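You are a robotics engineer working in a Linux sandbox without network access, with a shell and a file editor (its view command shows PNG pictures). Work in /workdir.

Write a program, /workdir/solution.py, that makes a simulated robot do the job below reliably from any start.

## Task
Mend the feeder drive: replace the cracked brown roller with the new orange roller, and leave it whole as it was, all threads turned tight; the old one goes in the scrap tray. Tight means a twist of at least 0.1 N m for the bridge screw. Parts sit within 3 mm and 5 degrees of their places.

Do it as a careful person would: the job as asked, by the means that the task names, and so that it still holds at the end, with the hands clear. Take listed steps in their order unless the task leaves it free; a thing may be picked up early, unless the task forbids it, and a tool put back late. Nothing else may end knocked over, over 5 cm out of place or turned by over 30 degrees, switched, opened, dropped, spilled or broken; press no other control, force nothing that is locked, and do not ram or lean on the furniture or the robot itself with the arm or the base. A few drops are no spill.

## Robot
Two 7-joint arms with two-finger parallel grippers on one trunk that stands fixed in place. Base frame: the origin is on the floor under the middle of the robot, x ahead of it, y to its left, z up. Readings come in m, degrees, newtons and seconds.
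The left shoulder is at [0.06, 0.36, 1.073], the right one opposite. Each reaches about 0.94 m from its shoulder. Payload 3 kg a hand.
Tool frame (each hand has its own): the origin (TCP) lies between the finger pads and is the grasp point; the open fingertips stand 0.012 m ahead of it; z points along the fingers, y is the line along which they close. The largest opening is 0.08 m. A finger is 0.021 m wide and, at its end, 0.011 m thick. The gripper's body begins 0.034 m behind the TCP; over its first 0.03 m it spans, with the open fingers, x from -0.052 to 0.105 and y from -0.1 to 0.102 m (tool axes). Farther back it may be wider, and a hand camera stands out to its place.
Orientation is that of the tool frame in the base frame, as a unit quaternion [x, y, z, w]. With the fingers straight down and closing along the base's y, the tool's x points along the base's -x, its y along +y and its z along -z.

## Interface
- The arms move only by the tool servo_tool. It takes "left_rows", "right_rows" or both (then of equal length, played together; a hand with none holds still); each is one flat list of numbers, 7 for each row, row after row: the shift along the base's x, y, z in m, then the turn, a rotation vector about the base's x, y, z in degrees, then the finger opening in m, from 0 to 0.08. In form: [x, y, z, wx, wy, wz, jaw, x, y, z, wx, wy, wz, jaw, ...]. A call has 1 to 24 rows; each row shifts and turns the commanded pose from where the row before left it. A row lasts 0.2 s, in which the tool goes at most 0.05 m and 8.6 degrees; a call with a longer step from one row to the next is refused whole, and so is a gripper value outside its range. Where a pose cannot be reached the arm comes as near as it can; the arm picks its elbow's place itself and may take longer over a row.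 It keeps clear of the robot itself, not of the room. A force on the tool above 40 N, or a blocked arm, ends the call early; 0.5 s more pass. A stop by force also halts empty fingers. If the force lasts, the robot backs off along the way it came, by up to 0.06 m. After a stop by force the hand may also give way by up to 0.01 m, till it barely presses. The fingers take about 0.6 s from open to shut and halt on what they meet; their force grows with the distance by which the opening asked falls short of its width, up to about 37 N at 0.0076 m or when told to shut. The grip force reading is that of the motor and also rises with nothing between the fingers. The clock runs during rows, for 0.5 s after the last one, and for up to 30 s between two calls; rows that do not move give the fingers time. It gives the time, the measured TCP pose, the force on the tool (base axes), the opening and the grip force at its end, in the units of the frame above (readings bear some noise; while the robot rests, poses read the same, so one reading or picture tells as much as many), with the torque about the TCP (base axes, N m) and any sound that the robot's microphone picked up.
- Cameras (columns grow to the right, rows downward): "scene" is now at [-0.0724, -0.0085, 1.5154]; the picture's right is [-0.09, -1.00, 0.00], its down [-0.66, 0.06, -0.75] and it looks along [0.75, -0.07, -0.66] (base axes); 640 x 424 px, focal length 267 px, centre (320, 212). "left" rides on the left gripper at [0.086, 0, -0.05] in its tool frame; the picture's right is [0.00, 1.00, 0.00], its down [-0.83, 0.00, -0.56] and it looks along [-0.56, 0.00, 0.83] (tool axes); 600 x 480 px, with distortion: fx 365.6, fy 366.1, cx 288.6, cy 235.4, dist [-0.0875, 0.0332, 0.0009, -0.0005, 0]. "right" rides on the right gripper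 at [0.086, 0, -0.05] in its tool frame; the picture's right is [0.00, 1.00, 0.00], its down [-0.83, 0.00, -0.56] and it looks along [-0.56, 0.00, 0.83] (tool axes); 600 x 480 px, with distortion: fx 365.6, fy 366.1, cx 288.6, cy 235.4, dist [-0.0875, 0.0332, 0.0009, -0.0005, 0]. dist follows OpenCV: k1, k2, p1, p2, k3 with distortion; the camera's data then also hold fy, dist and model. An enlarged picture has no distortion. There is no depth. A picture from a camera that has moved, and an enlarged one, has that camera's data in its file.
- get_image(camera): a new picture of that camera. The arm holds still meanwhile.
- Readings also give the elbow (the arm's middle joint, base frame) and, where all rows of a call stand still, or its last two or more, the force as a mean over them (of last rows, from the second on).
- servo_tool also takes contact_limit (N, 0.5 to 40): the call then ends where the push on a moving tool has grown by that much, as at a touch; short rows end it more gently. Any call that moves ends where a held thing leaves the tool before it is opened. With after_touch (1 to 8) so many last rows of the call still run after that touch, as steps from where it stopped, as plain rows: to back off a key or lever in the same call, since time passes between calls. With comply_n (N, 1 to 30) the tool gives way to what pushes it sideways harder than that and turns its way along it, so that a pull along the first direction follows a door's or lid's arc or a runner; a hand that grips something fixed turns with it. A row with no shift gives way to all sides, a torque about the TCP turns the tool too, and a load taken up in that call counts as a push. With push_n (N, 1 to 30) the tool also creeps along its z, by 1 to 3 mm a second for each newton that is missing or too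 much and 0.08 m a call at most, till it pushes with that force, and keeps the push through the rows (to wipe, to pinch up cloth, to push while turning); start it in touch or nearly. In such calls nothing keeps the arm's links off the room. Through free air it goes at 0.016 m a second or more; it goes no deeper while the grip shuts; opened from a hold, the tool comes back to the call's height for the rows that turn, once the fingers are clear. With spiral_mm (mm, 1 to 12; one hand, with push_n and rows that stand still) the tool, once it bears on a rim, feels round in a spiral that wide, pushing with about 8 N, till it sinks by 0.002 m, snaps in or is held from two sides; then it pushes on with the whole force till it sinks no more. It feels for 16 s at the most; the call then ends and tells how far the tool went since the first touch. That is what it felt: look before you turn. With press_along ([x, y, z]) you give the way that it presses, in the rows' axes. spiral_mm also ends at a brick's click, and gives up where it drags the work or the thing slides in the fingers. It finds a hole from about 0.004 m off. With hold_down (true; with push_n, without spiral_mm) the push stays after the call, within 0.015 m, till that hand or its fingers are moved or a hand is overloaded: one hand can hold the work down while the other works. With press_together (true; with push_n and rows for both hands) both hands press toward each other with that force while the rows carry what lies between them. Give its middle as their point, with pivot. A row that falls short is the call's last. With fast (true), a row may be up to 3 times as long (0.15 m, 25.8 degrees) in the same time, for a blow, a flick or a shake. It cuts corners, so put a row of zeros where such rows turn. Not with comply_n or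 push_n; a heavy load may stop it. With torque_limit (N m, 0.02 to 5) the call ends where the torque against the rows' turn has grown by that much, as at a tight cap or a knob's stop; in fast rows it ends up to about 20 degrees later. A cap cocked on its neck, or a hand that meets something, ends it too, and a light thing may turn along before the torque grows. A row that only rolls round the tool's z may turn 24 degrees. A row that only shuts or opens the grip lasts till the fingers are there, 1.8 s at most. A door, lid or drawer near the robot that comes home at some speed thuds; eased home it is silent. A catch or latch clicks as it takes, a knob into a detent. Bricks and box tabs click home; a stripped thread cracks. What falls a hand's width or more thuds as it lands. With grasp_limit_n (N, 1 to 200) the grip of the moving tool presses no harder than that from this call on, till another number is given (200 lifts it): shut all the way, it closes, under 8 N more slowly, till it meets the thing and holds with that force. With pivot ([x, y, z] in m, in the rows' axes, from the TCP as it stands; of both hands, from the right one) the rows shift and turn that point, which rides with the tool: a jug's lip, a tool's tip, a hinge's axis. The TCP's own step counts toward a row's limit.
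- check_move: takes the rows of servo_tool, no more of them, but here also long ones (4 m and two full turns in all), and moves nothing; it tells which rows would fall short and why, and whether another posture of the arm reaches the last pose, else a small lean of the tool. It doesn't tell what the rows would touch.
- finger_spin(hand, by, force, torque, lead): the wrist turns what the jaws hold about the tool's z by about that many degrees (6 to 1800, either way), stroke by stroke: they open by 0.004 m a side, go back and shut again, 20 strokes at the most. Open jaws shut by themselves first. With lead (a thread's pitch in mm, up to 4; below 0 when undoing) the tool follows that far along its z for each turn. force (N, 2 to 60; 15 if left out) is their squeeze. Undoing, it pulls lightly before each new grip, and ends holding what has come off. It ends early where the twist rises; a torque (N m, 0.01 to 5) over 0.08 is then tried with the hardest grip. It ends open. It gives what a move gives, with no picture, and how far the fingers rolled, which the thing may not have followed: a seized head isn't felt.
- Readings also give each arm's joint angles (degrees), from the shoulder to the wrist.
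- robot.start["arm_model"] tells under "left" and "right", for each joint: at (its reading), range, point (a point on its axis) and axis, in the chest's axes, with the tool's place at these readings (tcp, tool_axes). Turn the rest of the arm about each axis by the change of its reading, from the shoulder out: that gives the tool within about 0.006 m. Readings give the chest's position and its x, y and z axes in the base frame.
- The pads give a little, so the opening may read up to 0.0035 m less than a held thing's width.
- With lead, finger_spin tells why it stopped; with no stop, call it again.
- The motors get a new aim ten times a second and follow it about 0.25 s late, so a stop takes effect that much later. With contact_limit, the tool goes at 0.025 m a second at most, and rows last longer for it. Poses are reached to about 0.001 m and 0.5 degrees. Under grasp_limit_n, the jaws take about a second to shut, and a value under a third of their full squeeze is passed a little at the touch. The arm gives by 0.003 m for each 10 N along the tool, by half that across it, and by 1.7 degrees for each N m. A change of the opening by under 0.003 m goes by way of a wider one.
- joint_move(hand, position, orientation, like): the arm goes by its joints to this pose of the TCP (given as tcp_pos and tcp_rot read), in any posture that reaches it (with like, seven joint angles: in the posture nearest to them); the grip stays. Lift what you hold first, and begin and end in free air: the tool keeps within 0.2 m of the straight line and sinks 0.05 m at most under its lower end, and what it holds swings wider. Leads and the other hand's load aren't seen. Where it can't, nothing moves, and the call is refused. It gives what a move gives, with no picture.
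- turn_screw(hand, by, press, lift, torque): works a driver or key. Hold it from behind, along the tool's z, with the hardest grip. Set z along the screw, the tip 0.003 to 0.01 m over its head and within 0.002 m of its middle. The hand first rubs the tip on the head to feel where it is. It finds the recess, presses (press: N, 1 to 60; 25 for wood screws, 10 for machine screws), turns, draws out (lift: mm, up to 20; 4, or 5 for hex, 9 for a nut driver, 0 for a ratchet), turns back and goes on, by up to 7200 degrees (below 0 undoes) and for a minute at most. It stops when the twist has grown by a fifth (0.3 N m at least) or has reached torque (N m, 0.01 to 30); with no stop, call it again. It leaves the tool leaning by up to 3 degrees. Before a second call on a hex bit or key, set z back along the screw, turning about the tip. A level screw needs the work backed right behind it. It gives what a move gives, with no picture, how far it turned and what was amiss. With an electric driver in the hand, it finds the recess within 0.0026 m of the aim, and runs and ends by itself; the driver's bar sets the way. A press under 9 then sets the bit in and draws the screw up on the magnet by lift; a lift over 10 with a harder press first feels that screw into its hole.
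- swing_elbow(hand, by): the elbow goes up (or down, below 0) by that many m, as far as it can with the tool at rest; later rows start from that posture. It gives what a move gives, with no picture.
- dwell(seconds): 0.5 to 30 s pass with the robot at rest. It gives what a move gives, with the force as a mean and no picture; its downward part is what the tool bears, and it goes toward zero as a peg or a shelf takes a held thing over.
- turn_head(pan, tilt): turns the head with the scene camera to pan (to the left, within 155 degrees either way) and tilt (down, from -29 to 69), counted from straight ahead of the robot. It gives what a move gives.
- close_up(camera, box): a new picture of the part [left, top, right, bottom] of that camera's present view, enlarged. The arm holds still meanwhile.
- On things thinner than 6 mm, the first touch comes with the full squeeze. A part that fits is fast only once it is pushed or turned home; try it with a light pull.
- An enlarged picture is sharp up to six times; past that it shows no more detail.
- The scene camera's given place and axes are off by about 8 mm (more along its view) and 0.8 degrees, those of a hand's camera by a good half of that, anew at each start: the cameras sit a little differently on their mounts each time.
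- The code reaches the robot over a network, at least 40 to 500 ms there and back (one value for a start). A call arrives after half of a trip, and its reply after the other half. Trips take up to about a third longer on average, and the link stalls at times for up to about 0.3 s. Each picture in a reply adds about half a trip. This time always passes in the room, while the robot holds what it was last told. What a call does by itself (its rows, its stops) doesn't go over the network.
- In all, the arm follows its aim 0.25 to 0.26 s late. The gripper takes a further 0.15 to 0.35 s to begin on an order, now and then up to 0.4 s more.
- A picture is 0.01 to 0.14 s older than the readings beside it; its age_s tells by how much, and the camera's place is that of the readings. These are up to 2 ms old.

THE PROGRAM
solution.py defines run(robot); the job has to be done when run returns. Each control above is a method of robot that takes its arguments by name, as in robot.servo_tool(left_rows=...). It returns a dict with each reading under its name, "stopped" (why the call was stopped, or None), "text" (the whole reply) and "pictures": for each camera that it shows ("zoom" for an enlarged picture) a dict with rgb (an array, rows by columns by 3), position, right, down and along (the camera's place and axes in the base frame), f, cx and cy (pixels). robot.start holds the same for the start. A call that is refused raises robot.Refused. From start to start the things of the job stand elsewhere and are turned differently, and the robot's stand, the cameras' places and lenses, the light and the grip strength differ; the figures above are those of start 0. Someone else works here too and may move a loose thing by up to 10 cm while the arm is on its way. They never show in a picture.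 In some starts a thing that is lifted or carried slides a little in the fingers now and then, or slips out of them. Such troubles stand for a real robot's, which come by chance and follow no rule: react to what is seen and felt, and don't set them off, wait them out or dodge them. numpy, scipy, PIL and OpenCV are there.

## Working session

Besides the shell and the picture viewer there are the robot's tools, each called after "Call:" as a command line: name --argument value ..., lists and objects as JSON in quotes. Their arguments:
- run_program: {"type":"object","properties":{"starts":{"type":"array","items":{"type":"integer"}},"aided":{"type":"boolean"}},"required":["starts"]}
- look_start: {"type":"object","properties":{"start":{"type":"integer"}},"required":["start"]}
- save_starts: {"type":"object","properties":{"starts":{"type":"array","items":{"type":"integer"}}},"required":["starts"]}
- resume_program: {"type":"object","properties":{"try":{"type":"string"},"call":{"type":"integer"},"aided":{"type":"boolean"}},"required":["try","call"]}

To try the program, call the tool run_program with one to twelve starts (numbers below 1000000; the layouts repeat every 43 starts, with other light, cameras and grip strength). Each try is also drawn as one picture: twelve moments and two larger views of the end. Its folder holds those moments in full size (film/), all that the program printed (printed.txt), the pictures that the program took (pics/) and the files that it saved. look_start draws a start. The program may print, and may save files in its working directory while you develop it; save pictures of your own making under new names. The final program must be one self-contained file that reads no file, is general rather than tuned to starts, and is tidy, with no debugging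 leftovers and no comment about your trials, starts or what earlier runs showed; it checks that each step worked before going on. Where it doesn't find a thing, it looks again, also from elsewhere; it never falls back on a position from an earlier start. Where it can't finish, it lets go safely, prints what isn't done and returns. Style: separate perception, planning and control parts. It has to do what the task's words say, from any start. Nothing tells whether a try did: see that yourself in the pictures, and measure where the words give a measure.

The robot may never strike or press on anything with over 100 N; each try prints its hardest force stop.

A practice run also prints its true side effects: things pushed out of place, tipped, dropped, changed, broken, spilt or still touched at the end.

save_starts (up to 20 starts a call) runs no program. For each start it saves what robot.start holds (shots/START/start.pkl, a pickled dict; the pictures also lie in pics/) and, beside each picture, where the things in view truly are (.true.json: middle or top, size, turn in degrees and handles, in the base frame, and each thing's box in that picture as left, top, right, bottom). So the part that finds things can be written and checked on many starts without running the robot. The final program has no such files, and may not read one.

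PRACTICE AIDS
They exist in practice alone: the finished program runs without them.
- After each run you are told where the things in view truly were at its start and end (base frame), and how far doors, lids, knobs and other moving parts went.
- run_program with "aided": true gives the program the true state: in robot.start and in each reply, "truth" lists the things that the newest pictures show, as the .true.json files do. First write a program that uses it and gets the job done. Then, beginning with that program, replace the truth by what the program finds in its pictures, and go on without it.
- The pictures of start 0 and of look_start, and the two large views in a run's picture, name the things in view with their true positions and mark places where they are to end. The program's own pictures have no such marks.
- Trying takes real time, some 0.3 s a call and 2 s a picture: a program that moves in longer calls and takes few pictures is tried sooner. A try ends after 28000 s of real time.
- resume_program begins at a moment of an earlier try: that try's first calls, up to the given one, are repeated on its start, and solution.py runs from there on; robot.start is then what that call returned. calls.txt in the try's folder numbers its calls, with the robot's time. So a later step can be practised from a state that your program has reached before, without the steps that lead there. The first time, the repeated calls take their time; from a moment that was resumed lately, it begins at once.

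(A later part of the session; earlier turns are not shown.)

View /workdir/runs/076_start41/film.png

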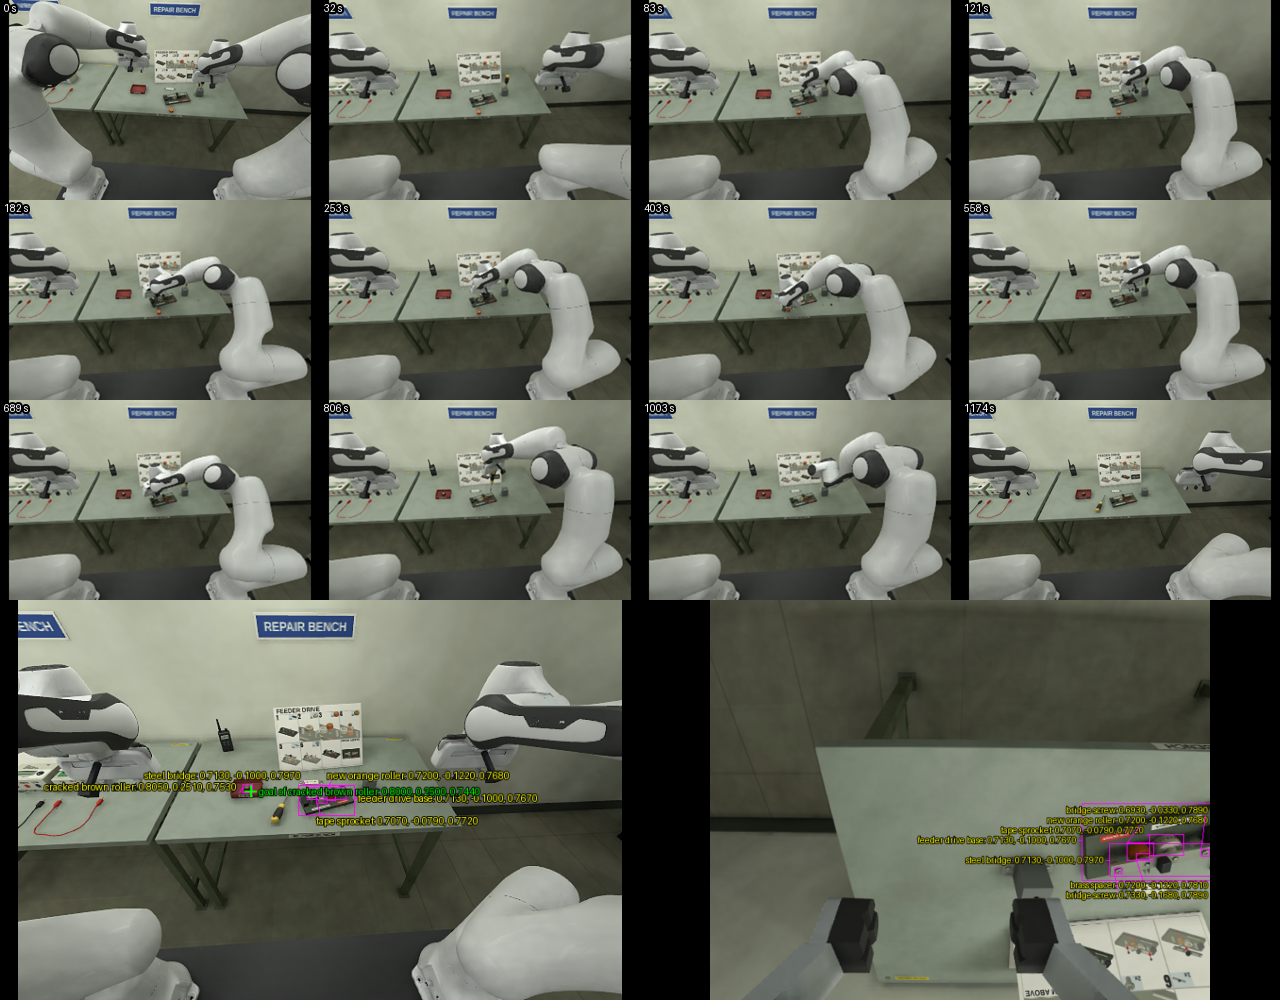

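```bash
cd /workdir; wc -l src/*.py; cat dev/b.sh; cat dev/ed.py; cat src/5_control.py
```

```text
   108 src/1_geometry.py
   139 src/2_things.py
   605 src/3_perception.py
   390 src/4_planning.py
   234 src/5_control.py
   711 src/6_job.py
  2187 total
#!/bin/bash
cd /workdir; cat src/[1-6]_*.py > solution.py; [ "$1" = final ] || cat dev/debug.py $1 >> solution.py; python3 -m py_compile solution.py && wc -l solution.py
G,T,V,P,C,J=['/workdir/src/'+f for f in ('1_geometry.py','2_things.py','3_perception.py','4_planning.py','5_control.py','6_job.py')]
def sub(f,a,b,n=1):
    s=open(f).read(); assert s.count(a)>=1,(f,a); open(f,'w').write(s.replace(a,b) if n==0 else s.replace(a,b,n))
def between(f,a,b,new):
    s=open(f).read(); i=s.index(a); j=s.index(b,i) if b else len(s); open(f,'w').write(s[:i]+new+s[j:])
# ======================================================================================================================
# Control
# ======================================================================================================================

class Setback(Exception):
    """A step didn't work out. It may be tried again after a fresh look."""


class Lost(Setback):
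    """A thorough search hasn't turned up a part."""


def need(value, lack):
    if value is None:
        raise Setback(lack)
    return value


class Hand:
    """One arm with its gripper and its camera."""

    def __init__(self, robot, side, layout):
        self.robot, self.side, self.layout = robot, side, layout
        self.reply = robot.start
        self.aim = self.measured
        self.jaw = min(0.08, self.gap)
        self.load, self.held = None, None  # the thing in the fingers, and its pose in the tool's frame
        self.parted = self.aim  # where the fingers last opened from a grip
        self.mount = inv(self.aim) @ View(robot.start["pictures"][side]).frame
        self.register(robot.start["pictures"][side])
        self.calibrated = False

    # ---- Readings

    def reading(self, name):
        return np.array(self.reply[f"{self.side}_{name}"], float)

    @property
    def measured(self):
        return pose(self.reading("tcp_pos"), Rotation.from_quat(self.reading("tcp_rot")).as_matrix())

    @property
    def actual(self):
        """Where the hand most likely is: the arm misses its aim by more than the readings are off."""
        return pose(0.2 * self.aim[:3, 3] + 0.8 * self.measured[:3, 3], self.measured[:3, :3])

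    @property
    def gap(self):
        return float(self.reading("finger_gap"))

    @property
    def height(self):
        return self.aim[2, 3] - BENCH

    @property
    def yaw(self):
        return hand_yaw(self.side, self.aim)

    @property
    def roll_to_middle(self):
        """The turn about the vertical that brings the right wrist to the middle of its range."""
        return self.reading("joint angles")[6] - np.mean(self.robot.start["arm_model"][self.side]["range"][6])

    # ---- The camera

    def register(self, picture):
        """Sets the camera's place on the hand by where the finger pads show in a picture."""
        pads = fit_pads(View(picture, self.mount), np.eye(4), self.gap)
        if pads is not None:
            self.mount = inv(pads) @ self.mount

    def picture(self):
        self.aim = self.actual
        return self.robot.get_image(camera=self.side)["pictures"][self.side]

    def view_of(self, picture):
        view = View(picture, self.aim @ self.mount)
        view.mask_fingers(self.aim, self.gap)
        return view

    def look(self):
        return self.view_of(self.picture())

    def look_closely(self, point, scale=5):
        """An enlarged view of a point, at so many pixels to the millimetre."""
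        view = View(self.robot.start["pictures"][self.side], self.aim @ self.mount)
        half = view.size / 2 * np.clip(view.focal[0] / norm(point - view.frame[:3, 3]) / (1000 * scale), 1 / 6, 0.9)
        middle = np.clip(view.project(point), half, view.size - half)
        box = np.r_[middle - half, middle + half].tolist()
        return View(self.robot.close_up(camera=self.side, box=box)["pictures"]["zoom"], view.frame)

    # ---- Motion

    def play(self, rows, **options):
        """Plays rows; tells whether they ran to their end."""
        for first in range(0, len(rows), 24):
            batch = np.array(rows[first:first + 24])
            self.reply = self.robot.servo_tool(**{f"{self.side}_rows": batch.ravel().tolist()}, **options)
            for row in batch:
                self.aim = pose(self.aim[:3, 3] + row[:3], twist(row[:6])[:3, :3] @ self.aim[:3, :3])
            yielded = options.keys() & {"comply_n", "push_n"} or "out of reach" in self.reply["text"]
            if yielded or self.reply["stopped"]:
                self.aim = self.measured
            self.check_load()
            if self.reply["stopped"]:
                return False
        return True

    def row(self, shift=(0, 0, 0), rotation=(0, 0, 0)):
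        return np.r_[shift, rotation, self.jaw]

    def rows_between(self, start, end, step):
        poses = [start] + glide(self.side, start, end, step)
        return [self.row(after[:3, 3] - before[:3, 3],
                         Rotation.from_matrix(after[:3, :3] @ before[:3, :3].T).as_rotvec(degrees=True))
                for before, after in zip(poses, poses[1:])]

    def rows_to_roll(self, angle, rise=0, step=24):
        count = int(abs(angle) / step) + 1
        return [self.row((0, 0, rise / count), (0, 0, angle / count))] * count

    def arrive(self, rows, target):
        if not self.play(rows):
            raise Setback(f"the {self.side} hand was stopped on its way")
        if 0.002 < norm(self.aim[:3, 3] - target[:3, 3]) < 0.03:
            self.play(self.rows_between(self.aim, target, 0.01) + [self.row()])
        if norm(self.measured[:3, 3] - target[:3, 3]) > 0.01:
            raise Setback(f"the {self.side} hand can't get where it should")

    def move(self, target, step=0.02, rest=1):
        self.arrive(self.rows_between(self.aim, target, step) + [self.row()] * rest, target)

    def settle(self, target):
        """Takes up what the arm has missed a pose by."""
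        for _ in range(3):
            self.aim = self.actual
            self.move(target, rest=0)
            if norm((self.measured - target)[:3, 3]) < 0.002:
                return

    def trim(self, target):
        self.move(target, 0.01)
        self.settle(target)

    def travel(self, target, jaw=None):
        """Goes to a pose in free air, over whatever is in the way."""
        if abs(self.reading("joint angles")[2]) > 60 and self.load is not DRIVER:
            self.unwind()
        jaw = self.jaw if jaw is None else jaw
        shape = hand_shape(max(jaw, self.gap))
        if self.load is DRIVER:
            shape.append((*apply(self.held, (0, 0, SLIDE)), 0.01))
        elif self.load is not None:
            shape += footprint(self.load, self.held)
        heights = self.aim[2, 3], target[2, 3]
        floor = min(heights) if self.load else min(max(heights), BENCH + 0.2)
        corners, rows = [self.aim] + self.layout.route(self.side, shape, self.aim, target, floor), []
        for start, end in zip(corners, corners[1:]):
            rows += self.rows_between(start, end, 0.02 if self.load else 0.03)
            self.jaw = jaw
        self.arrive(rows + [self.row()] * 2, target)

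    def feel(self, target, force, step=0.004, **options):
        """Goes gently toward a pose; tells whether it met something on the way."""
        return not self.play(self.rows_between(self.aim, target, step), contact_limit=force, **options)

    def descend(self, target, thing, slack=0):
        """Brings the open fingers down round a thing. With some slack, they may stop that much short."""
        self.feel(target, 5)
        short = self.aim[2, 3] - target[2, 3]
        if short > max(slack, 0.0035):
            raise Setback(f"something is in the way of the {thing.name}")
        if short > 0.0035:
            self.move(raised(self.aim, 0.0005), rest=0)

    def roll(self, angle, rise=0):
        self.arrive(self.rows_to_roll(angle, rise), raised(self.aim, rise))

    def park(self):
        if norm(self.aim - parked(self.side)) > 0.05:
            self.travel(parked(self.side))

    def unwind(self):
        """Brings an elbow that has strayed to one side back over the shoulder, with the hand well above the bench."""
        self.play(self.rows_between(self.aim, at_height(self.aim, BENCH + 0.38), 0.02))
        if self.height > 0.33:
            tool = parked(self.side)
            self.reply = self.robot.joint_move(
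                hand=self.side, position=tool[:3, 3].tolist(),
                orientation=Rotation.from_matrix(tool[:3, :3]).as_quat().tolist(),
                like=list(self.robot.start[f"{self.side}_joint angles"]))
            self.aim = self.measured
            self.check_load()

    # ---- The fingers

    def grip(self, jaw):
        if self.jaw == 0:
            self.parted = self.aim
        self.jaw = jaw
        self.play([self.row()] * 2)

    def pinch(self, thing, width):
        self.grip(0)
        self.check_grip(thing, width)

    def check_grip(self, thing, width):
        if not width[0] < self.gap < width[1]:
            raise Setback(f"the fingers missed the {thing}")

    def lift(self, thing, held, height):
        """Takes up what has been pinched, unless it holds fast."""
        if self.feel(raised(self.aim, height), 7):
            raise Setback(f"the {thing.name} doesn't lift")
        self.load, self.held = thing, held

    def release(self, jaw):
        self.load = None
        self.grip(jaw)

    def let_go(self):
        """Lowers whatever is still in the fingers till it rests on something, and opens them."""
        if self.load is not None:
            self.load, lifted = None, self.aim
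            self.feel(at_height(self.aim, BENCH), 5)
            self.grip(self.gap + 0.015)
            self.move(lifted)

    def check_load(self):
        if self.load is not None and self.gap < 0.002:
            lost, self.load = self.load, None
            raise Setback(f"the {lost.name} slipped out of the fingers")
```

```bash
cd /workdir; cat src/6_job.py | sed -n 1,400p
```

```text
# ======================================================================================================================
# The job
# ======================================================================================================================

class Job:
    """The steps. Each starts from what is known to be done, so that it can be tried again after a setback."""

    def __init__(self, robot):
        self.robot = robot
        self.layout = Layout()
        self.places, self.stack = self.layout.places, self.layout.stack
        self.hands = {side: Hand(robot, side, self.layout) for side in ("left", "right")}
        self.left, self.right = self.hands.values()
        self.head_error = np.zeros(3)
        self.head_view = None
        self.home = None  # where the drive stood before it was pulled near
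        self.turned = dict.fromkeys(SCREWS, 6 * STROKE)  # how far each screw is known to be run in
        self.tight = set()
        self.holster_yaw = None  # the hand's yaw when it took the screwdriver
        self.doubted = []  # places where a lost part was looked for
        self.misses = []  # places where the fingers shut on nothing
        self.witness = None  # the view in which the part being looked for last showed

    def steps(self):
        return [("look over the bench", self.look_over_bench),
                ("bring the drive within reach", self.pull_drive_near),
                ("take out the first screw", lambda: self.take_off(SCREWS[0])),
                ("take out the second screw", lambda: self.take_off(SCREWS[1])),
                ("take off the bridge", lambda: self.take_off(BRIDGE)),
                ("take off the spacer", lambda: self.take_off(SPACER)),
                ("take off the cracked roller", lambda: self.take_off(OLD_ROLLER)),
                ("put the cracked roller in the scrap tray", self.scrap_old_roller),
                ("put on the new roller", lambda: self.put_on(NEW_ROLLER)),
                ("put on the spacer", lambda: self.put_on(SPACER)),
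                ("put on the bridge", lambda: self.put_on(BRIDGE)),
                ("put in the first screw", lambda: self.put_in(SCREWS[0])),
                ("put in the second screw", lambda: self.put_in(SCREWS[1])),
                ("tighten the screws", self.tighten_screws),
                ("put the screwdriver back", self.return_driver),
                ("put the drive back in its place", lambda: self.slide_drive(self.home))]

    def run(self):
        undone = []
        for name, step in self.steps():
            if undone or not self.attempt(name, step):
                undone.append(name)
        self.leave()
        print("Not done: " + "; ".join(undone) if undone else "The feeder drive is mended.")

    def attempt(self, name, step):
        setbacks = []
        while len(setbacks) < 10 and setbacks.count(Lost) < 2:
            try:
                if setbacks:
                    self.recover()
                step()
                return True
            except (Setback, self.robot.Refused) as setback:
                print(f"Trying to {name}: {setback}")
                setbacks.append(type(setback))
        return False

    def recover(self):
        for hand in self.hands.values():
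            self.withdraw(hand)

    def withdraw(self, hand):
        """Takes a hand up and away from the work, and lays down a part that it holds."""
        hand.aim = hand.measured
        if hand.load is None:
            hand.grip(hand.jaw or min(0.08, max(hand.gap + 0.01, 0.019)))
        if hand.height < 0.3:
            hand.play(hand.rows_between(hand.aim, raised(hand.aim, 0.09 if hand.load is DRIVER else 0.05), 0.01))
        if isinstance(hand.load, Part):
            self.lay_down(hand)

    def leave(self):
        """Ends with the hands empty and clear of the work."""
        self.attempt("take the hands away", self.recover)
        if self.right.load is DRIVER:
            self.attempt("put the screwdriver back", self.return_driver)
        for hand in self.hands.values():
            try:
                hand.let_go()
                hand.park()
            except (Setback, self.robot.Refused) as setback:
                print(f"While leaving: {setback}")

    # ---- Finding things

    @property
    def drive(self):
        return self.places[DRIVE]

    def overviews(self):
        """Views of the bench: from the head, then from the hands held high."""
        self.left.park()
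        self.right.park()
        if self.head_view is None:
            self.robot.turn_head(pan=-4, tilt=44)
            self.head_view = View(self.robot.get_image(camera="scene")["pictures"]["scene"])
        corners = self.head_view.project(grid((0.55, 1.05), (-0.55, 0.42), BENCH))
        box = np.clip([corners.min(axis=0) - 10, corners.max(axis=0) + 10], 0, self.head_view.size)
        view = View(self.robot.close_up(camera="scene", box=box.ravel().tolist())["pictures"]["zoom"])
        view.frame[:3, 3] -= self.head_error
        yield view
        for hand, y in ((self.right, -0.35), (self.right, -0.05), (self.left, 0.25)):
            self.other(hand).park()
            hand.travel(upright((0.55, y, 1.12), 0))
            view = hand.look()
            hand.park()
            yield view

    def survey(self, things):
        missing = list(things)
        for count, view in enumerate(self.overviews()):
            for thing in list(missing):
                found = spot(view, thing)
                if found is not None:
                    self.places[thing] = found
                    missing.remove(thing)
            if count == 0 and self.places:
                self.layout.clutter = clutter(view, self.places)
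            if not missing:
                return
        raise Setback("can't see the " + " or the ".join(thing.name for thing in missing))

    def look_over_bench(self):
        self.survey([DRIVE, TRAY, DRIVER, NEW_ROLLER])
        seen = self.drive
        self.calibrate(self.hands[slide_for(seen, seen)[0]])
        error = (seen - self.drive)[:3, 3] * (1, 1, 0)
        if norm(error) < 0.045:
            self.head_error += error
        self.survey([TRAY, DRIVER, NEW_ROLLER])

    def calibrate(self, hand):
        """Sets a camera's tilt on its hand by the drive, which stands level, and its place by the pads."""
        self.other(hand).park()
        if hand.calibrated:
            return
        moved, ups = "the drive isn't where it was", []
        hand.travel(within_reach(hand.side, self.drive @ upright((0, -0.05, 0.25), 90)), 0.06)
        self.places[DRIVE] = need(spot(hand.look(), DRIVE, around(self.drive, 0.13)), moved)
        for yaw in (75, 105):
            hand.travel(self.drive @ self.layout.viewpoint(hand.side, hand.jaw, yaw))
            picture = hand.picture()
            view = hand.view_of(picture)
            in_camera = inv(view.frame) @ need(find_drive(view, self.drive, True, 1.2), moved)
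            ups.append((in_camera[:3, 2], hand.aim[2, :3]))
            up_in_camera, up_in_tool = np.mean(ups, axis=0)
            hand.mount[:3, :3] = align(hand.mount[:3, :3] @ up_in_camera, up_in_tool) @ hand.mount[:3, :3]
            hand.register(picture)
            self.places[DRIVE] = levelled(hand.aim @ hand.mount @ in_camera)
        hand.calibrated = True

    def notice(self, view):
        """Notes where the waiting new roller lies, if it happens to be in view."""
        if NEW_ROLLER in self.places:
            seen = spot(view, NEW_ROLLER, around(self.places[NEW_ROLLER], 0.12))
            if seen is not None and confirm(view, NEW_ROLLER, seen) is not None:
                self.places[NEW_ROLLER] = seen

    def sight_drive(self, hand, tool, jaw=None):
        """Takes a hand to a pose given in the drive's frame, and from there measures where the drive is."""
        for _ in range(3):
            before = self.drive
            hand.travel(need(leaned(hand.side, before @ tool), "the drive is out of reach"), jaw)
            view = hand.look()
            self.notice(view)
            found = need(find_drive(view, before, BRIDGE in self.stack), "lost sight of the drive")
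            self.places[DRIVE] = levelled(found)
            if norm((self.drive - before)[:3, 3]) < 0.01 and abs(yaw_of(inv(before) @ self.drive)) < 4:
                return view
        raise Setback("the drive doesn't stay put")

    # ---- Sliding the drive by the bridge's knob

    def pull_drive_near(self):
        self.home = self.drive if self.home is None else self.home
        self.slide_drive(self.layout.work_place())
        self.calibrate(self.right)

    def slide_drive(self, goal):
        for _ in range(6):
            if norm((goal - self.drive)[:2, 3]) < 0.008:
                return
            hand = self.hands[slide_for(self.drive, goal)[0]]
            self.calibrate(hand)
            self.sight_drive(hand, self.layout.viewpoint(hand.side, BRIDGE.jaw), BRIDGE.jaw)
            side, shift = slide_for(self.drive, goal)
            if side == hand.side:
                self.drag_drive(hand, pose(shift))
                self.sight_drive(hand, self.layout.viewpoint(hand.side, BRIDGE.jaw))
        raise Setback("the drive won't slide")

    def drag_drive(self, hand, shift):
        ends = [need(leaned(hand.side, knob_of(drive)), "the drive is out of reach")
                for drive in (self.drive, shift @ self.drive)]
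        tool = pose(ends[0][:3, 3], max(ends, key=lean_of)[:3, :3])
        hand.move(raised(tool, 0.05), rest=0)
        hand.move(raised(tool, 0.025))
        hand.descend(tool, BRIDGE)
        hand.pinch("knob", BRIDGE.width)
        hand.move(raised(hand.aim, 0.003), rest=0)
        hand.feel(shift @ hand.aim, 25)
        hand.move(raised(hand.aim, -0.003), rest=0)
        self.places[DRIVE] = pose(hand.aim[:3, 3] - tool[:3, 3]) @ self.drive
        hand.grip(BRIDGE.jaw)
        hand.move(raised(hand.aim, 0.04), rest=0)

    # ---- Turning the screws with the fingers

    def straddle(self, screw, roll):
        """Puts the open fingers round a screw's head, just over the bridge, the wrist rolled so far from its middle."""
        hand = self.right
        self.sight_drive(hand, upright((0, 0, 0.115), 90), screw.jaw)
        hand.move(upright(apply(self.drive @ screw.seat, (0, 0, 0.038)), hand.yaw))
        hand.roll(hand.roll_to_middle + roll)
        hand.trim(raised(hand.aim, -0.01))
        touched = hand.feel(raised(hand.aim, -0.017), 3, 0.0015)
        if not touched or hand.aim[2, 3] - self.drive[2, 3] > BRIDGE_TOP + 0.016:
            raise Setback("the fingers don't get round the screw")
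        hand.move(raised(hand.aim, 0.0009), rest=0)

    def screw_holds(self, lift):
        """Pulls lightly at the screw in the fingers: twice, since the first pull may only ease a push."""
        hand, start = self.right, self.right.aim
        holds = all(hand.feel(raised(hand.aim, lift), 3, 0.001) for _ in range(2))
        hand.move(start, rest=0)
        return holds

    def swing_back(self, screw, start):
        """Lets go of a screw and takes the fingers back to where a stroke starts, clear of the bridge."""
        hand = self.right
        hand.grip(screw.jaw)
        hand.arrive([hand.row((0, 0, 0.003))] + hand.rows_to_roll(hand_yaw("right", start) - hand.yaw) +
                    [hand.row((start - raised(hand.aim, 0.003))[:3, 3]), hand.row()], start)
        hand.settle(start)

    def leave_screw(self, screw):
        hand = self.right
        hand.grip(screw.jaw)
        hand.move(raised(hand.aim, 0.03), rest=0)
        hand.roll(hand_yaw("right", self.drive @ grasp_of(screw)) - hand.yaw)

    def undo(self, screw):
        hand = self.right
        self.straddle(screw, -STROKE / 2)
        start = hand.aim
        for strokes in range(1, 11):
            hand.pinch(screw.name, screw.width)
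            hand.roll(STROKE, LEAD)
            self.turned[screw] = max(0, self.turned[screw] - STROKE)
            if not self.turned[screw] and not self.screw_holds(0.002):
                return self.leave_screw(screw)
            self.swing_back(screw, raised(start, LEAD * min(strokes, 2)))
        raise Setback("it doesn't come out")

    def run_in(self, screw):
        hand = self.right
        self.straddle(screw, STROKE / 2)
        start = raised(hand.aim, LEAD / 2)
        for _ in range(14):
            self.swing_back(screw, raised(start, LEAD * np.clip((THREAD - self.turned[screw]) / STROKE, 0, 2)))
            hand.pinch(screw.name, screw.width)
            hand.play(hand.rows_to_roll(-STROKE, -LEAD), torque_limit=0.11)
            stroke = hand_yaw("right", start) - hand.yaw
            self.turned[screw] += stroke
            if self.turned[screw] > THREAD + 700 or (self.turned[screw] > THREAD and stroke < 100):
                break
        holds = self.screw_holds(0.004)
        self.leave_screw(screw)
        if not holds:
            raise Setback("it doesn't take its thread")

    def put_in(self, screw):
        """Seats a screw and runs it in. If that fails, the screw counts as lost till the fingers have felt for it."""
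        self.put_on(screw)
        try:
            self.run_in(screw)
        except Setback:
            self.stack.remove(screw)
            raise

    # ---- Moving the parts

    def leads(self, hand, part, last):
        """Places where a loose part may be: where it was, then whatever looks like it from all sides and from afar."""
        if part in self.places:
            yield last
        for span, yaw in product((0.075, 0.15), (0, 90, -60, 170)):
            tool = upright((*last[:2, 3], BENCH + 0.12 + span), yaw * HANDEDNESS[hand.side]) @ pose((0.03, 0, 0))
            hand.travel(self.layout.above(hand.side, 0.08, tool), 0.08)
            if part in SCREWS:
                yield from self.screws_near(hand, part, np.r_[last[:2, 3], BENCH + 0.025], span)
            elif part is BRIDGE:
                yield from self.bridges_near(hand.look(), last)
            else:
                yield from self.likenesses(hand.look(), part, around(last, 0.16))
        if part not in SCREWS:
            for view in self.overviews():
                yield from self.likenesses(view, part, AREA if part is FALLEN else around(last, 0.3))

    def unlike_others(self, view, part):
        """A view in which the things that might be taken for a part are masked."""
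        others = self.layout.everything([part, BRIDGE] + [TRAY] * (part is not OLD_ROLLER))
        del others[DRIVE]
        if part in SCREWS:
            others = {thing: place for thing, place in others.items() if thing in SCREWS or thing not in self.stack}
        else:
            others[BLOCK] = self.drive
        view.clear[cv2.dilate(silhouettes(view, others), np.ones((9, 9), np.uint8)) > 0] = 0
        return view

    def likenesses(self, view, part, area):
        places, self.witness = [], self.unlike_others(view, part)
        for _ in range(2):
            found = spot(view, part, area, self.doubted)
            if found is not None and all(norm(found - place) > 0.01 for place in places):
                self.doubted.append(found[:2, 3])
                places.append(found)
        if part is FALLEN:
            fits = [locate(view, part, apply(place, (0, 0, 0.75 * part.height)), self.drive) for place in places]
            places = [place if fitted is None else fitted for place, fitted in zip(places, fits)]
        return places

    def bridges_near(self, view, last):
        """Poses of the bridge: where its knob shows, and where its holes do, as they do when it lies on its back."""
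        knobs = [apply(place, (0, 0, 0.75 * BRIDGE.height))
                 for place in self.likenesses(view, BRIDGE, around(last, 0.16))]
        for point in hole_rows(view, np.r_[last[:2, 3], BENCH + 0.03], 0.2)[:2] + knobs:
            place = locate(view, BRIDGE, point, self.drive)
            if place is not None:
                self.witness = view
                yield place

    def screws_near(self, hand, screw, middle, span):
        view = self.unlike_others(hand.look_closely(middle, 0.18 / span), screw)
        places = [locate(hand.look_closely(point), screw, point, self.drive)
                  for point in lookalikes(view, screw, middle, span)[:6]]
        return [place for place in places if place is not None]

    def measure(self, view, part):
        """A loose part's pose in a view from over it, or None."""
        place = self.places[part]
        found = confirm(view, part, place)
        if found is not None:
            return found
        self.unlike_others(view, part)
        expected, level = colour_spot(part, place), 0.75 * part.height
        if part in SCREWS:
            points = lookalikes(view, part, apply(place, part.waist), 0)
        elif part is BRIDGE and is_inverted(place):
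            points = hole_rows(view, expected, 0.04)
        else:
            middle = pose(view.meet(view.project(expected), BENCH + level))
            found = spot(view, part, around(middle, {BRIDGE: 0.035, FALLEN: 0.09}.get(part, 0.05)))
            points = [] if found is None else [apply(found, (0, 0, level))]
        return locate(view, part, points[0] if points else expected, self.drive, self.witness)

    def close_in(self, hand, part):
        """Looks at a part from where it would be gripped, or else from another side. Tells whether two looks agreed."""
        blind = []
        for _ in range(5):
            grasp = self.layout.grasp(hand.side, part, blind)
            if grasp is None or len(blind) > 1:
                break
            tool, jaw = grasp
            over = raised(tool, 0.05)
            if part is FALLEN:
                over = pose(apply(self.places[part], (0, 0.025, 0)) + (0, 0, 0.167), tool[:3, :3])
            hand.travel(self.layout.above(hand.side, jaw, over), jaw)
            before = self.places[part]
            view = hand.look_closely(apply(before, part.waist)) if part in SCREWS else hand.look()
            found = self.measure(view, part)
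            if found is None:
                blind.append(tool)
                continue
            self.places[part], self.witness = found, view
            if agree(part, found, before):
                return True
        return False

    def find(self, hand, part):
        """Looks for a loose part, and leaves the open hand over it. Tells whether it is found."""
        last, self.witness = self.places.get(part, flat((*hand.parted[:2, 3], BENCH))), None
        for self.places[part] in self.leads(hand, part, last):
            if self.close_in(hand, part):
                if sum(norm(apply(self.places[part], part.waist) - miss) < 0.008 for miss in self.misses) < 2:
                    return True
        self.places[part] = last
        return False

    def other(self, hand):
        return self.left if hand is self.right else self.right

    def grab(self, hand, part):
        """Finds a loose part and lifts it. Tells whether it is found."""
        self.other(hand).park()
```

```bash
cd /workdir; cat src/6_job.py | sed -n 400,720p
```

```text
        self.other(hand).park()
        if not self.find(hand, part):
            return False
        place = self.places[part]
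        by_plate = part is BRIDGE and (is_inverted(place) or len(self.layout.tried) % 4 > 1)
        grasp = self.layout.grasp_by_plate(hand.side) if by_plate else self.layout.grasp(hand.side, part)
        tool, jaw = need(grasp, f"the {part.name} is out of reach")
        self.layout.tried.append(tool)
        hand.travel(self.layout.above(hand.side, jaw, raised(tool, 0.025)), jaw)
        hand.descend(tool, part, min(0.011, overlap(part, place, tool) - 0.003))
        hand.grip(0)
        if hand.gap < 0.002:
            self.misses.append(apply(place, part.waist))
        hand.check_grip(part.name, part.width if is_flat(place) and not by_plate else (0.002, jaw))
        hand.lift(part, held_as(part, place, hand.actual), 0.012)
        del self.places[part]
        self.doubted, self.misses, self.layout.tried = [], [], []
        return True

    def pick_up(self, hand, part):
        """Picks up a loose part. If the hand can't get at it, the other hand brings it within reach."""
        helper = self.other(hand)
        for taker in (helper, hand) if self.layout.better_left_to(helper.side, hand.side, part) else (hand, helper):
            if self.grab(taker, part):
                if taker is helper:
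                    self.lay_down(helper)
                if taker is hand or self.grab(hand, part):
                    return
            self.doubted = []
        raise Lost(f"can't find the {part.name}")

    def pick_up_upright(self, hand, part):
        """Picks up a part, after standing it up if it has toppled."""
        for _ in range(6):
            self.pick_up(hand, part)
            if lean_of(hand.held) < 4 and not is_across(part, hand.held):
                return
            self.lay_down(hand)
        raise Setback(f"the {part.name} won't stand up")

    def lay_down(self, hand):
        """Stands the held part on a free spot, where the hand that needs it next can take it.

        One that will topple is put where the hand can lean the other way to take it again.
        """
        part, tool = hand.load, setting_down(hand.load, hand.held)
        if is_across(part, hand.held):
            return self.lay_bridge_open(hand, tool)
        taker = "left" if part is OLD_ROLLER and (hand is self.left or lean_of(hand.held) < 4) else "right"
        shape = hand_shape(part.jaw + 0.01) + footprint(part, hand.held)
        shape += [(*apply(hand.held, part.waist), 0.075)] * (part is FALLEN)
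        tips = -pitch_of(tool) * np.arange(3 if lean_of(hand.held) > LEAN + part.steady else 2)
        tool = need(self.layout.free_spot(hand.side, shape, tool, hand.aim, set(tips), taker), "no room on the bench")
        hand.travel(raised(tool, 0.024))
        hand.feel(raised(tool, -0.006), 5)
        if hand.aim[2, 3] - tool[2, 3] > 0.006:
            self.layout.block(tool, 0.03)
            raise Setback(f"something is in the way of the {part.name}")
        hand.release(part.jaw)
        self.places[part] = flat((*apply(tool @ hand.held, part.waist)[:2], BENCH), yaw_of(tool @ hand.held))
        hand.move(raised(hand.aim, 0.04), rest=0)

    def lay_bridge_open(self, hand, tool):
        """Lays the bridge, held by its plate, where its knob is easy to get at. One on its back is tipped out there."""
        beside = [(*apply(inv(tool), (0, y, BENCH)), 0.035) for y in (-0.04, 0.04)]
        shape = hand_shape(0.04) + footprint(BRIDGE, hand.held) + beside
        tool = need(self.layout.free_spot(hand.side, shape, tool, hand.aim), "no room on the bench")
        hand.move(at_height(hand.aim, max(hand.aim[2, 3], tool[2, 3] + 0.03)), rest=0)
        hand.travel(raised(tool, 0.03))
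        hand.feel(raised(tool, -0.004 * is_flat(tool)), 3)
        place = hand.actual @ hand.held
        hand.release(hand.gap + 0.012)
        self.places[BRIDGE] = flat((*place[:2, 3], BENCH), yaw_of(place))
        hand.move(raised(hand.aim, 0.05), 0.01, rest=0)

    def unseat(self, part):
        """Draws a pinched part off its pin or out of its hole."""
        hand = self.right
        hand.lift(part, held_as(part, self.drive @ part.seat, hand.actual), 0.004)
        if part in self.stack:
            self.stack.remove(part)
        hand.feel(raised(hand.aim, part.mouth - part.seat[2, 3] + 0.004), 10)

    def feel_for(self, part):
        """A small part may have dropped back on its seat, where it hardly shows: feels for it, and lays it aside."""
        hand, grasp = self.right, raised(self.drive @ part.seat @ grasp_of(part), 0.001)
        if part in self.stack or part in self.places or part not in (SPACER, *SCREWS):
            return
        hand.travel(raised(grasp, 0.05), SPACER.jaw)
        hand.feel(grasp, 5)
        if hand.aim[2, 3] - grasp[2, 3] < 0.003:
            hand.grip(0)
        found = part.width[0] < hand.gap < part.width[1]
        if found and part in SCREWS and self.screw_holds(0.004):
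            self.stack.append(part)
        else:
            self.turned[part] = 0
            if found:
                self.unseat(part)
                return self.lay_down(hand)
        hand.grip(SPACER.jaw)
        hand.move(raised(hand.aim, 0.04), rest=0)

    def take_off(self, part):
        hand, grasp = self.right, part.seat @ grasp_of(part)
        self.feel_for(part)
        if part in self.stack:
            if part in SCREWS:
                self.undo(part)
                self.stack.remove(part)
            self.sight_drive(hand, at_height(grasp, 0.115 if BRIDGE in self.stack else 0.09), part.jaw)
            hand.move(raised(self.drive @ grasp, 0.03), rest=0)
            hand.descend(self.drive @ grasp, part)
            hand.pinch(part.name, part.width)
            self.unseat(part)
        else:
            self.pick_up_upright(hand, part)
        self.lay_down(hand)

    def put_on(self, part):
        hand = self.right
        self.feel_for(part)
        if part in self.stack:
            return
        self.pick_up_upright(hand, part)
        over_pin, hover = part.mouth - part.seat[2, 3], 0.022 if part is BRIDGE else 0.012
        view = self.sight_drive(hand, raised(part.seat, over_pin + hover) @ inv(hand.held))
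        hand.held = need(fit_held(view, part, hand.aim, hand.held), f"the {part.name} has shifted in the fingers")
        if lean_of(hand.held) > 8:
            raise Setback(f"the {part.name} has tipped in the fingers")
        for seated in tries(self.drive @ part.seat @ inv(hand.held), (0.0014, 0.001), 0.0017, 18):
            hand.trim(raised(seated, over_pin + 0.003))
            hand.feel(raised(seated, -0.004), 7, 0.003, comply_n=2)
            if hand.aim[2, 3] - seated[2, 3] < min(0.003, over_pin / 2):
                hand.release(part.jaw)
                self.stack.append(part)
                return hand.move(raised(hand.aim, 0.04), 0.01, rest=0)
            hand.feel(at_height(hand.aim, seated[2, 3] + over_pin + 0.003), 10, comply_n=2)
        raise Setback(f"the {part.name} doesn't go on its pin")

    def over_tray(self, height):
        self.left.travel(need(self.layout.over("left", TRAY, height, OLD_ROLLER.jaw), "the tray is out of reach"))

    def look_into_tray(self):
        """Measures where the tray is; tells whether the cracked roller lies in it."""
        self.over_tray(0.12)
        view = self.left.look()
        self.places[TRAY] = need(spot(view, TRAY, around(self.places[TRAY], 0.13)), "the tray isn't where it was")
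        return holds_roller(view, self.places[TRAY])

    def scrap_old_roller(self):
        hand = self.left
        if OLD_ROLLER not in self.places and self.look_into_tray():
            return hand.park()
        self.pick_up(hand, OLD_ROLLER)
        self.look_into_tray()
        self.over_tray(0.05)
        hand.feel(at_height(hand.aim, BENCH + OLD_ROLLER.grip), 4)
        hand.release(OLD_ROLLER.jaw)
        if not self.look_into_tray():
            raise Setback("the cracked roller isn't in the tray")
        hand.park()

    # ---- The screwdriver

    def sight_driver(self):
        """Measures where the screwdriver stands in its holder, after standing it there if it has fallen."""
        hand = self.right
        for _ in range(4):
            before = self.places[DRIVER] = self.places.pop(HOLDER, self.places.get(DRIVER))
            tool = need(self.layout.over("right", DRIVER, DRIVER_GRIP, 0.06), "the screwdriver is out of reach")
            hand.travel(raised(tool, 0.06), 0.06)
            view = hand.look()
            found = find_cap(view, before)
            if found is None:
                self.places[HOLDER] = self.places.pop(DRIVER)
                self.note_holder(view)
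                self.retrieve_driver()
            else:
                self.places[DRIVER] = found
                if norm((found - before)[:3, 3]) < 0.01:
                    return pose(apply(found, (0, 0, DRIVER_GRIP)), tool[:3, :3])
        raise Setback("the screwdriver doesn't stand in its holder")

    def note_holder(self, view):
        found = find_holder(view, self.places[HOLDER])
        if found is not None:
            self.places[HOLDER] = found

    def take_driver(self):
        hand, tool = self.right, self.sight_driver()
        hand.move(raised(tool, 0.045), rest=0)
        hand.descend(tool, DRIVER)
        hand.pinch(DRIVER.name, HANDLE_WIDTH)
        self.holster_yaw = hand.yaw
        self.places[HOLDER] = self.places.pop(DRIVER)
        hand.load, hand.held = DRIVER, pose((0, 0, DRIVER_GRIP - 0.003))
        hand.feel(raised(tool, HOLDER_TOP + SLIDE + 0.01), 15, 0.005, comply_n=3)
        if hand.gap < HANDLE_WIDTH[0] and self.holster_driver(raised(tool, 0.02)):
            raise Setback("the screwdriver slid in the fingers")

    def measure_tip(self):
        """Finds the tip in the tool's frame: its depth by a touch on the bare bench, its direction from the camera."""
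        hand = self.right
        length = hand.held[2, 3]
        bare = [(x, 0, length, 0.012) for x in (0, -0.02, -0.04)] + hand_shape(0.03)
        tool = upright((0, 0, BENCH + length), 0)
        tool = need(self.layout.free_spot("right", bare, tool, hand.aim), "no room on the bench")
        hand.travel(raised(tool, SLIDE))
        if not hand.feel(raised(tool, -0.015), 3, 0.002):
            raise Setback("the screwdriver's tip doesn't reach the bench")
        hand.held[2, 3] = hand.height
        hand.move(raised(hand.aim, 0.015), rest=2)
        hand.aim = hand.actual
        guess, camera = apply(hand.aim, hand.held[:3, 3]), hand.mount[:3, 3]
        view = hand.look_closely(guess)
        ray = hand.aim[:3, :3].T @ view.ray(need(tip_pixel(view, guess), "can't see the screwdriver's tip"))
        hand.held = pose(camera + ray * (hand.held[2, 3] - camera[2]) / ray[2])
        hand.move(raised(hand.aim, 0.015), rest=0)
        return hand.held[:3, 3]

    def ready_driver(self):
        """Has the screwdriver in the hand, gripped anew if it has slid off its handle. Returns its tip."""
        hand = self.right
        for _ in range(3):
            if hand.load is not DRIVER:
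                self.take_driver()
            tip = self.measure_tip()
            if hand.gap > HANDLE_WIDTH[0]:
                return tip
            self.return_driver()
        raise Setback("the screwdriver keeps sliding in the fingers")

    def tighten_screws(self):
        for screw in SCREWS:
            if screw not in self.stack:
                self.return_driver()
                self.put_in(screw)
            for _ in range(5):
                if screw not in self.tight:
                    self.tighten(screw)
            if screw not in self.tight:
                self.stack.remove(screw)
                raise Setback("a screw doesn't get tight")

    def tighten(self, screw):
        """One stroke: the tip drops into the recess as it turns, and goes on in small steps till the twist is there."""
        hand, u, pressing = self.right, screw.seat[0, 3], {"push_n": 10, "hold_down": True}
        tip = self.ready_driver()
        self.sight_drive(hand, axis_upright(tip, (u, 0, 0.075), 110))
        hand.move(axis_upright(tip, apply(self.drive, (u, 0, HEAD_TOP + 0.008)), 130))
        hand.trim(raised(hand.aim, -0.005))
        hand.play([hand.row()] * 6, **pressing)
        hand.play(hand.rows_to_roll(-110, step=8), torque_limit=0.2, **pressing)
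        for _ in range(10):
            hand.play(hand.rows_to_roll(-6) + [hand.row()] * 3, **pressing)
            if hand.reading("moment")[2] > TWIST:
                self.tight.add(screw)
                break
        hand.play(hand.rows_to_roll(3) + [hand.row()] * 2, **pressing)
        if hand.feel(raised(hand.aim, 0.015), 16, 0.005):
            raise Setback("the screwdriver sticks in the screw")

    def holster_driver(self, bottom):
        """Lowers the held screwdriver into its holder, toward a pose of the hand. Tells whether it went in."""
        hand = self.right
        for tool in tries(bottom, (0.0025, 0.0025), 0.003, 20):
            hand.move(at_height(tool, hand.aim[2, 3]))
            over = hand.aim
            hand.feel(tool, 7, comply_n=2)
            if hand.aim[2, 3] - tool[2, 3] < 0.02:
                hand.release(0.06)
                self.places[DRIVER] = self.places.pop(HOLDER)
                hand.move(hand.aim @ pose((0, 0, -0.06)), rest=0)
                return True
            hand.feel(at_height(hand.aim, over[2, 3]), 15, comply_n=3)
        return False

    def retrieve_driver(self):
        """Takes the fallen screwdriver across its handle, and tips the hand to stand it in its holder."""
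        hand, hole = self.right, self.places[HOLDER][:3, 3]
        self.pick_up(hand, FALLEN)
        for _ in range(3):
            if hand.gap < 0.02 or apply(hand.held, FALLEN_TIP)[2] < 0 or not is_flat(hand.aim @ hand.held):
                self.lay_down(hand)
                self.pick_up(hand, FALLEN)
        tip = apply(hand.held, FALLEN_TIP)
        yaw = heading(hole - SHOULDERS["right"]) - 50 + 180 * (tip[0] < 0)  # aslant to the arm, as the wrist needs
        bottom = axis_upright(tip, hole + (0, 0, 0.02), yaw)
        aloft = within_reach("right", upright((*bottom[:2, 3], BENCH + 0.32), yaw))
        hand.travel(aloft)
        hand.move(raised(bottom, HOLDER_TOP))
        stands = self.holster_driver(bottom)
        hand.move(raised(hand.aim, 0.06))
        hand.move(aloft)
        if not stands:
            raise Setback("the screwdriver doesn't go into its holder")

    def return_driver(self):
        hand = self.right
        if hand.load is DRIVER:
            in_holder = axis_upright(self.measure_tip(), (0, 0, -0.002), self.holster_yaw)
            hand.travel(raised(self.places[HOLDER] @ in_holder, HOLDER_TOP + 0.025) @ pose((0, 0.035, 0)))
            self.note_holder(hand.look())
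            bottom = self.places[HOLDER] @ in_holder
            if not self.holster_driver(bottom):
                raise Setback("the screwdriver doesn't go into its holder")
        self.sight_driver()


def run(robot):
    Job(robot).run()
```

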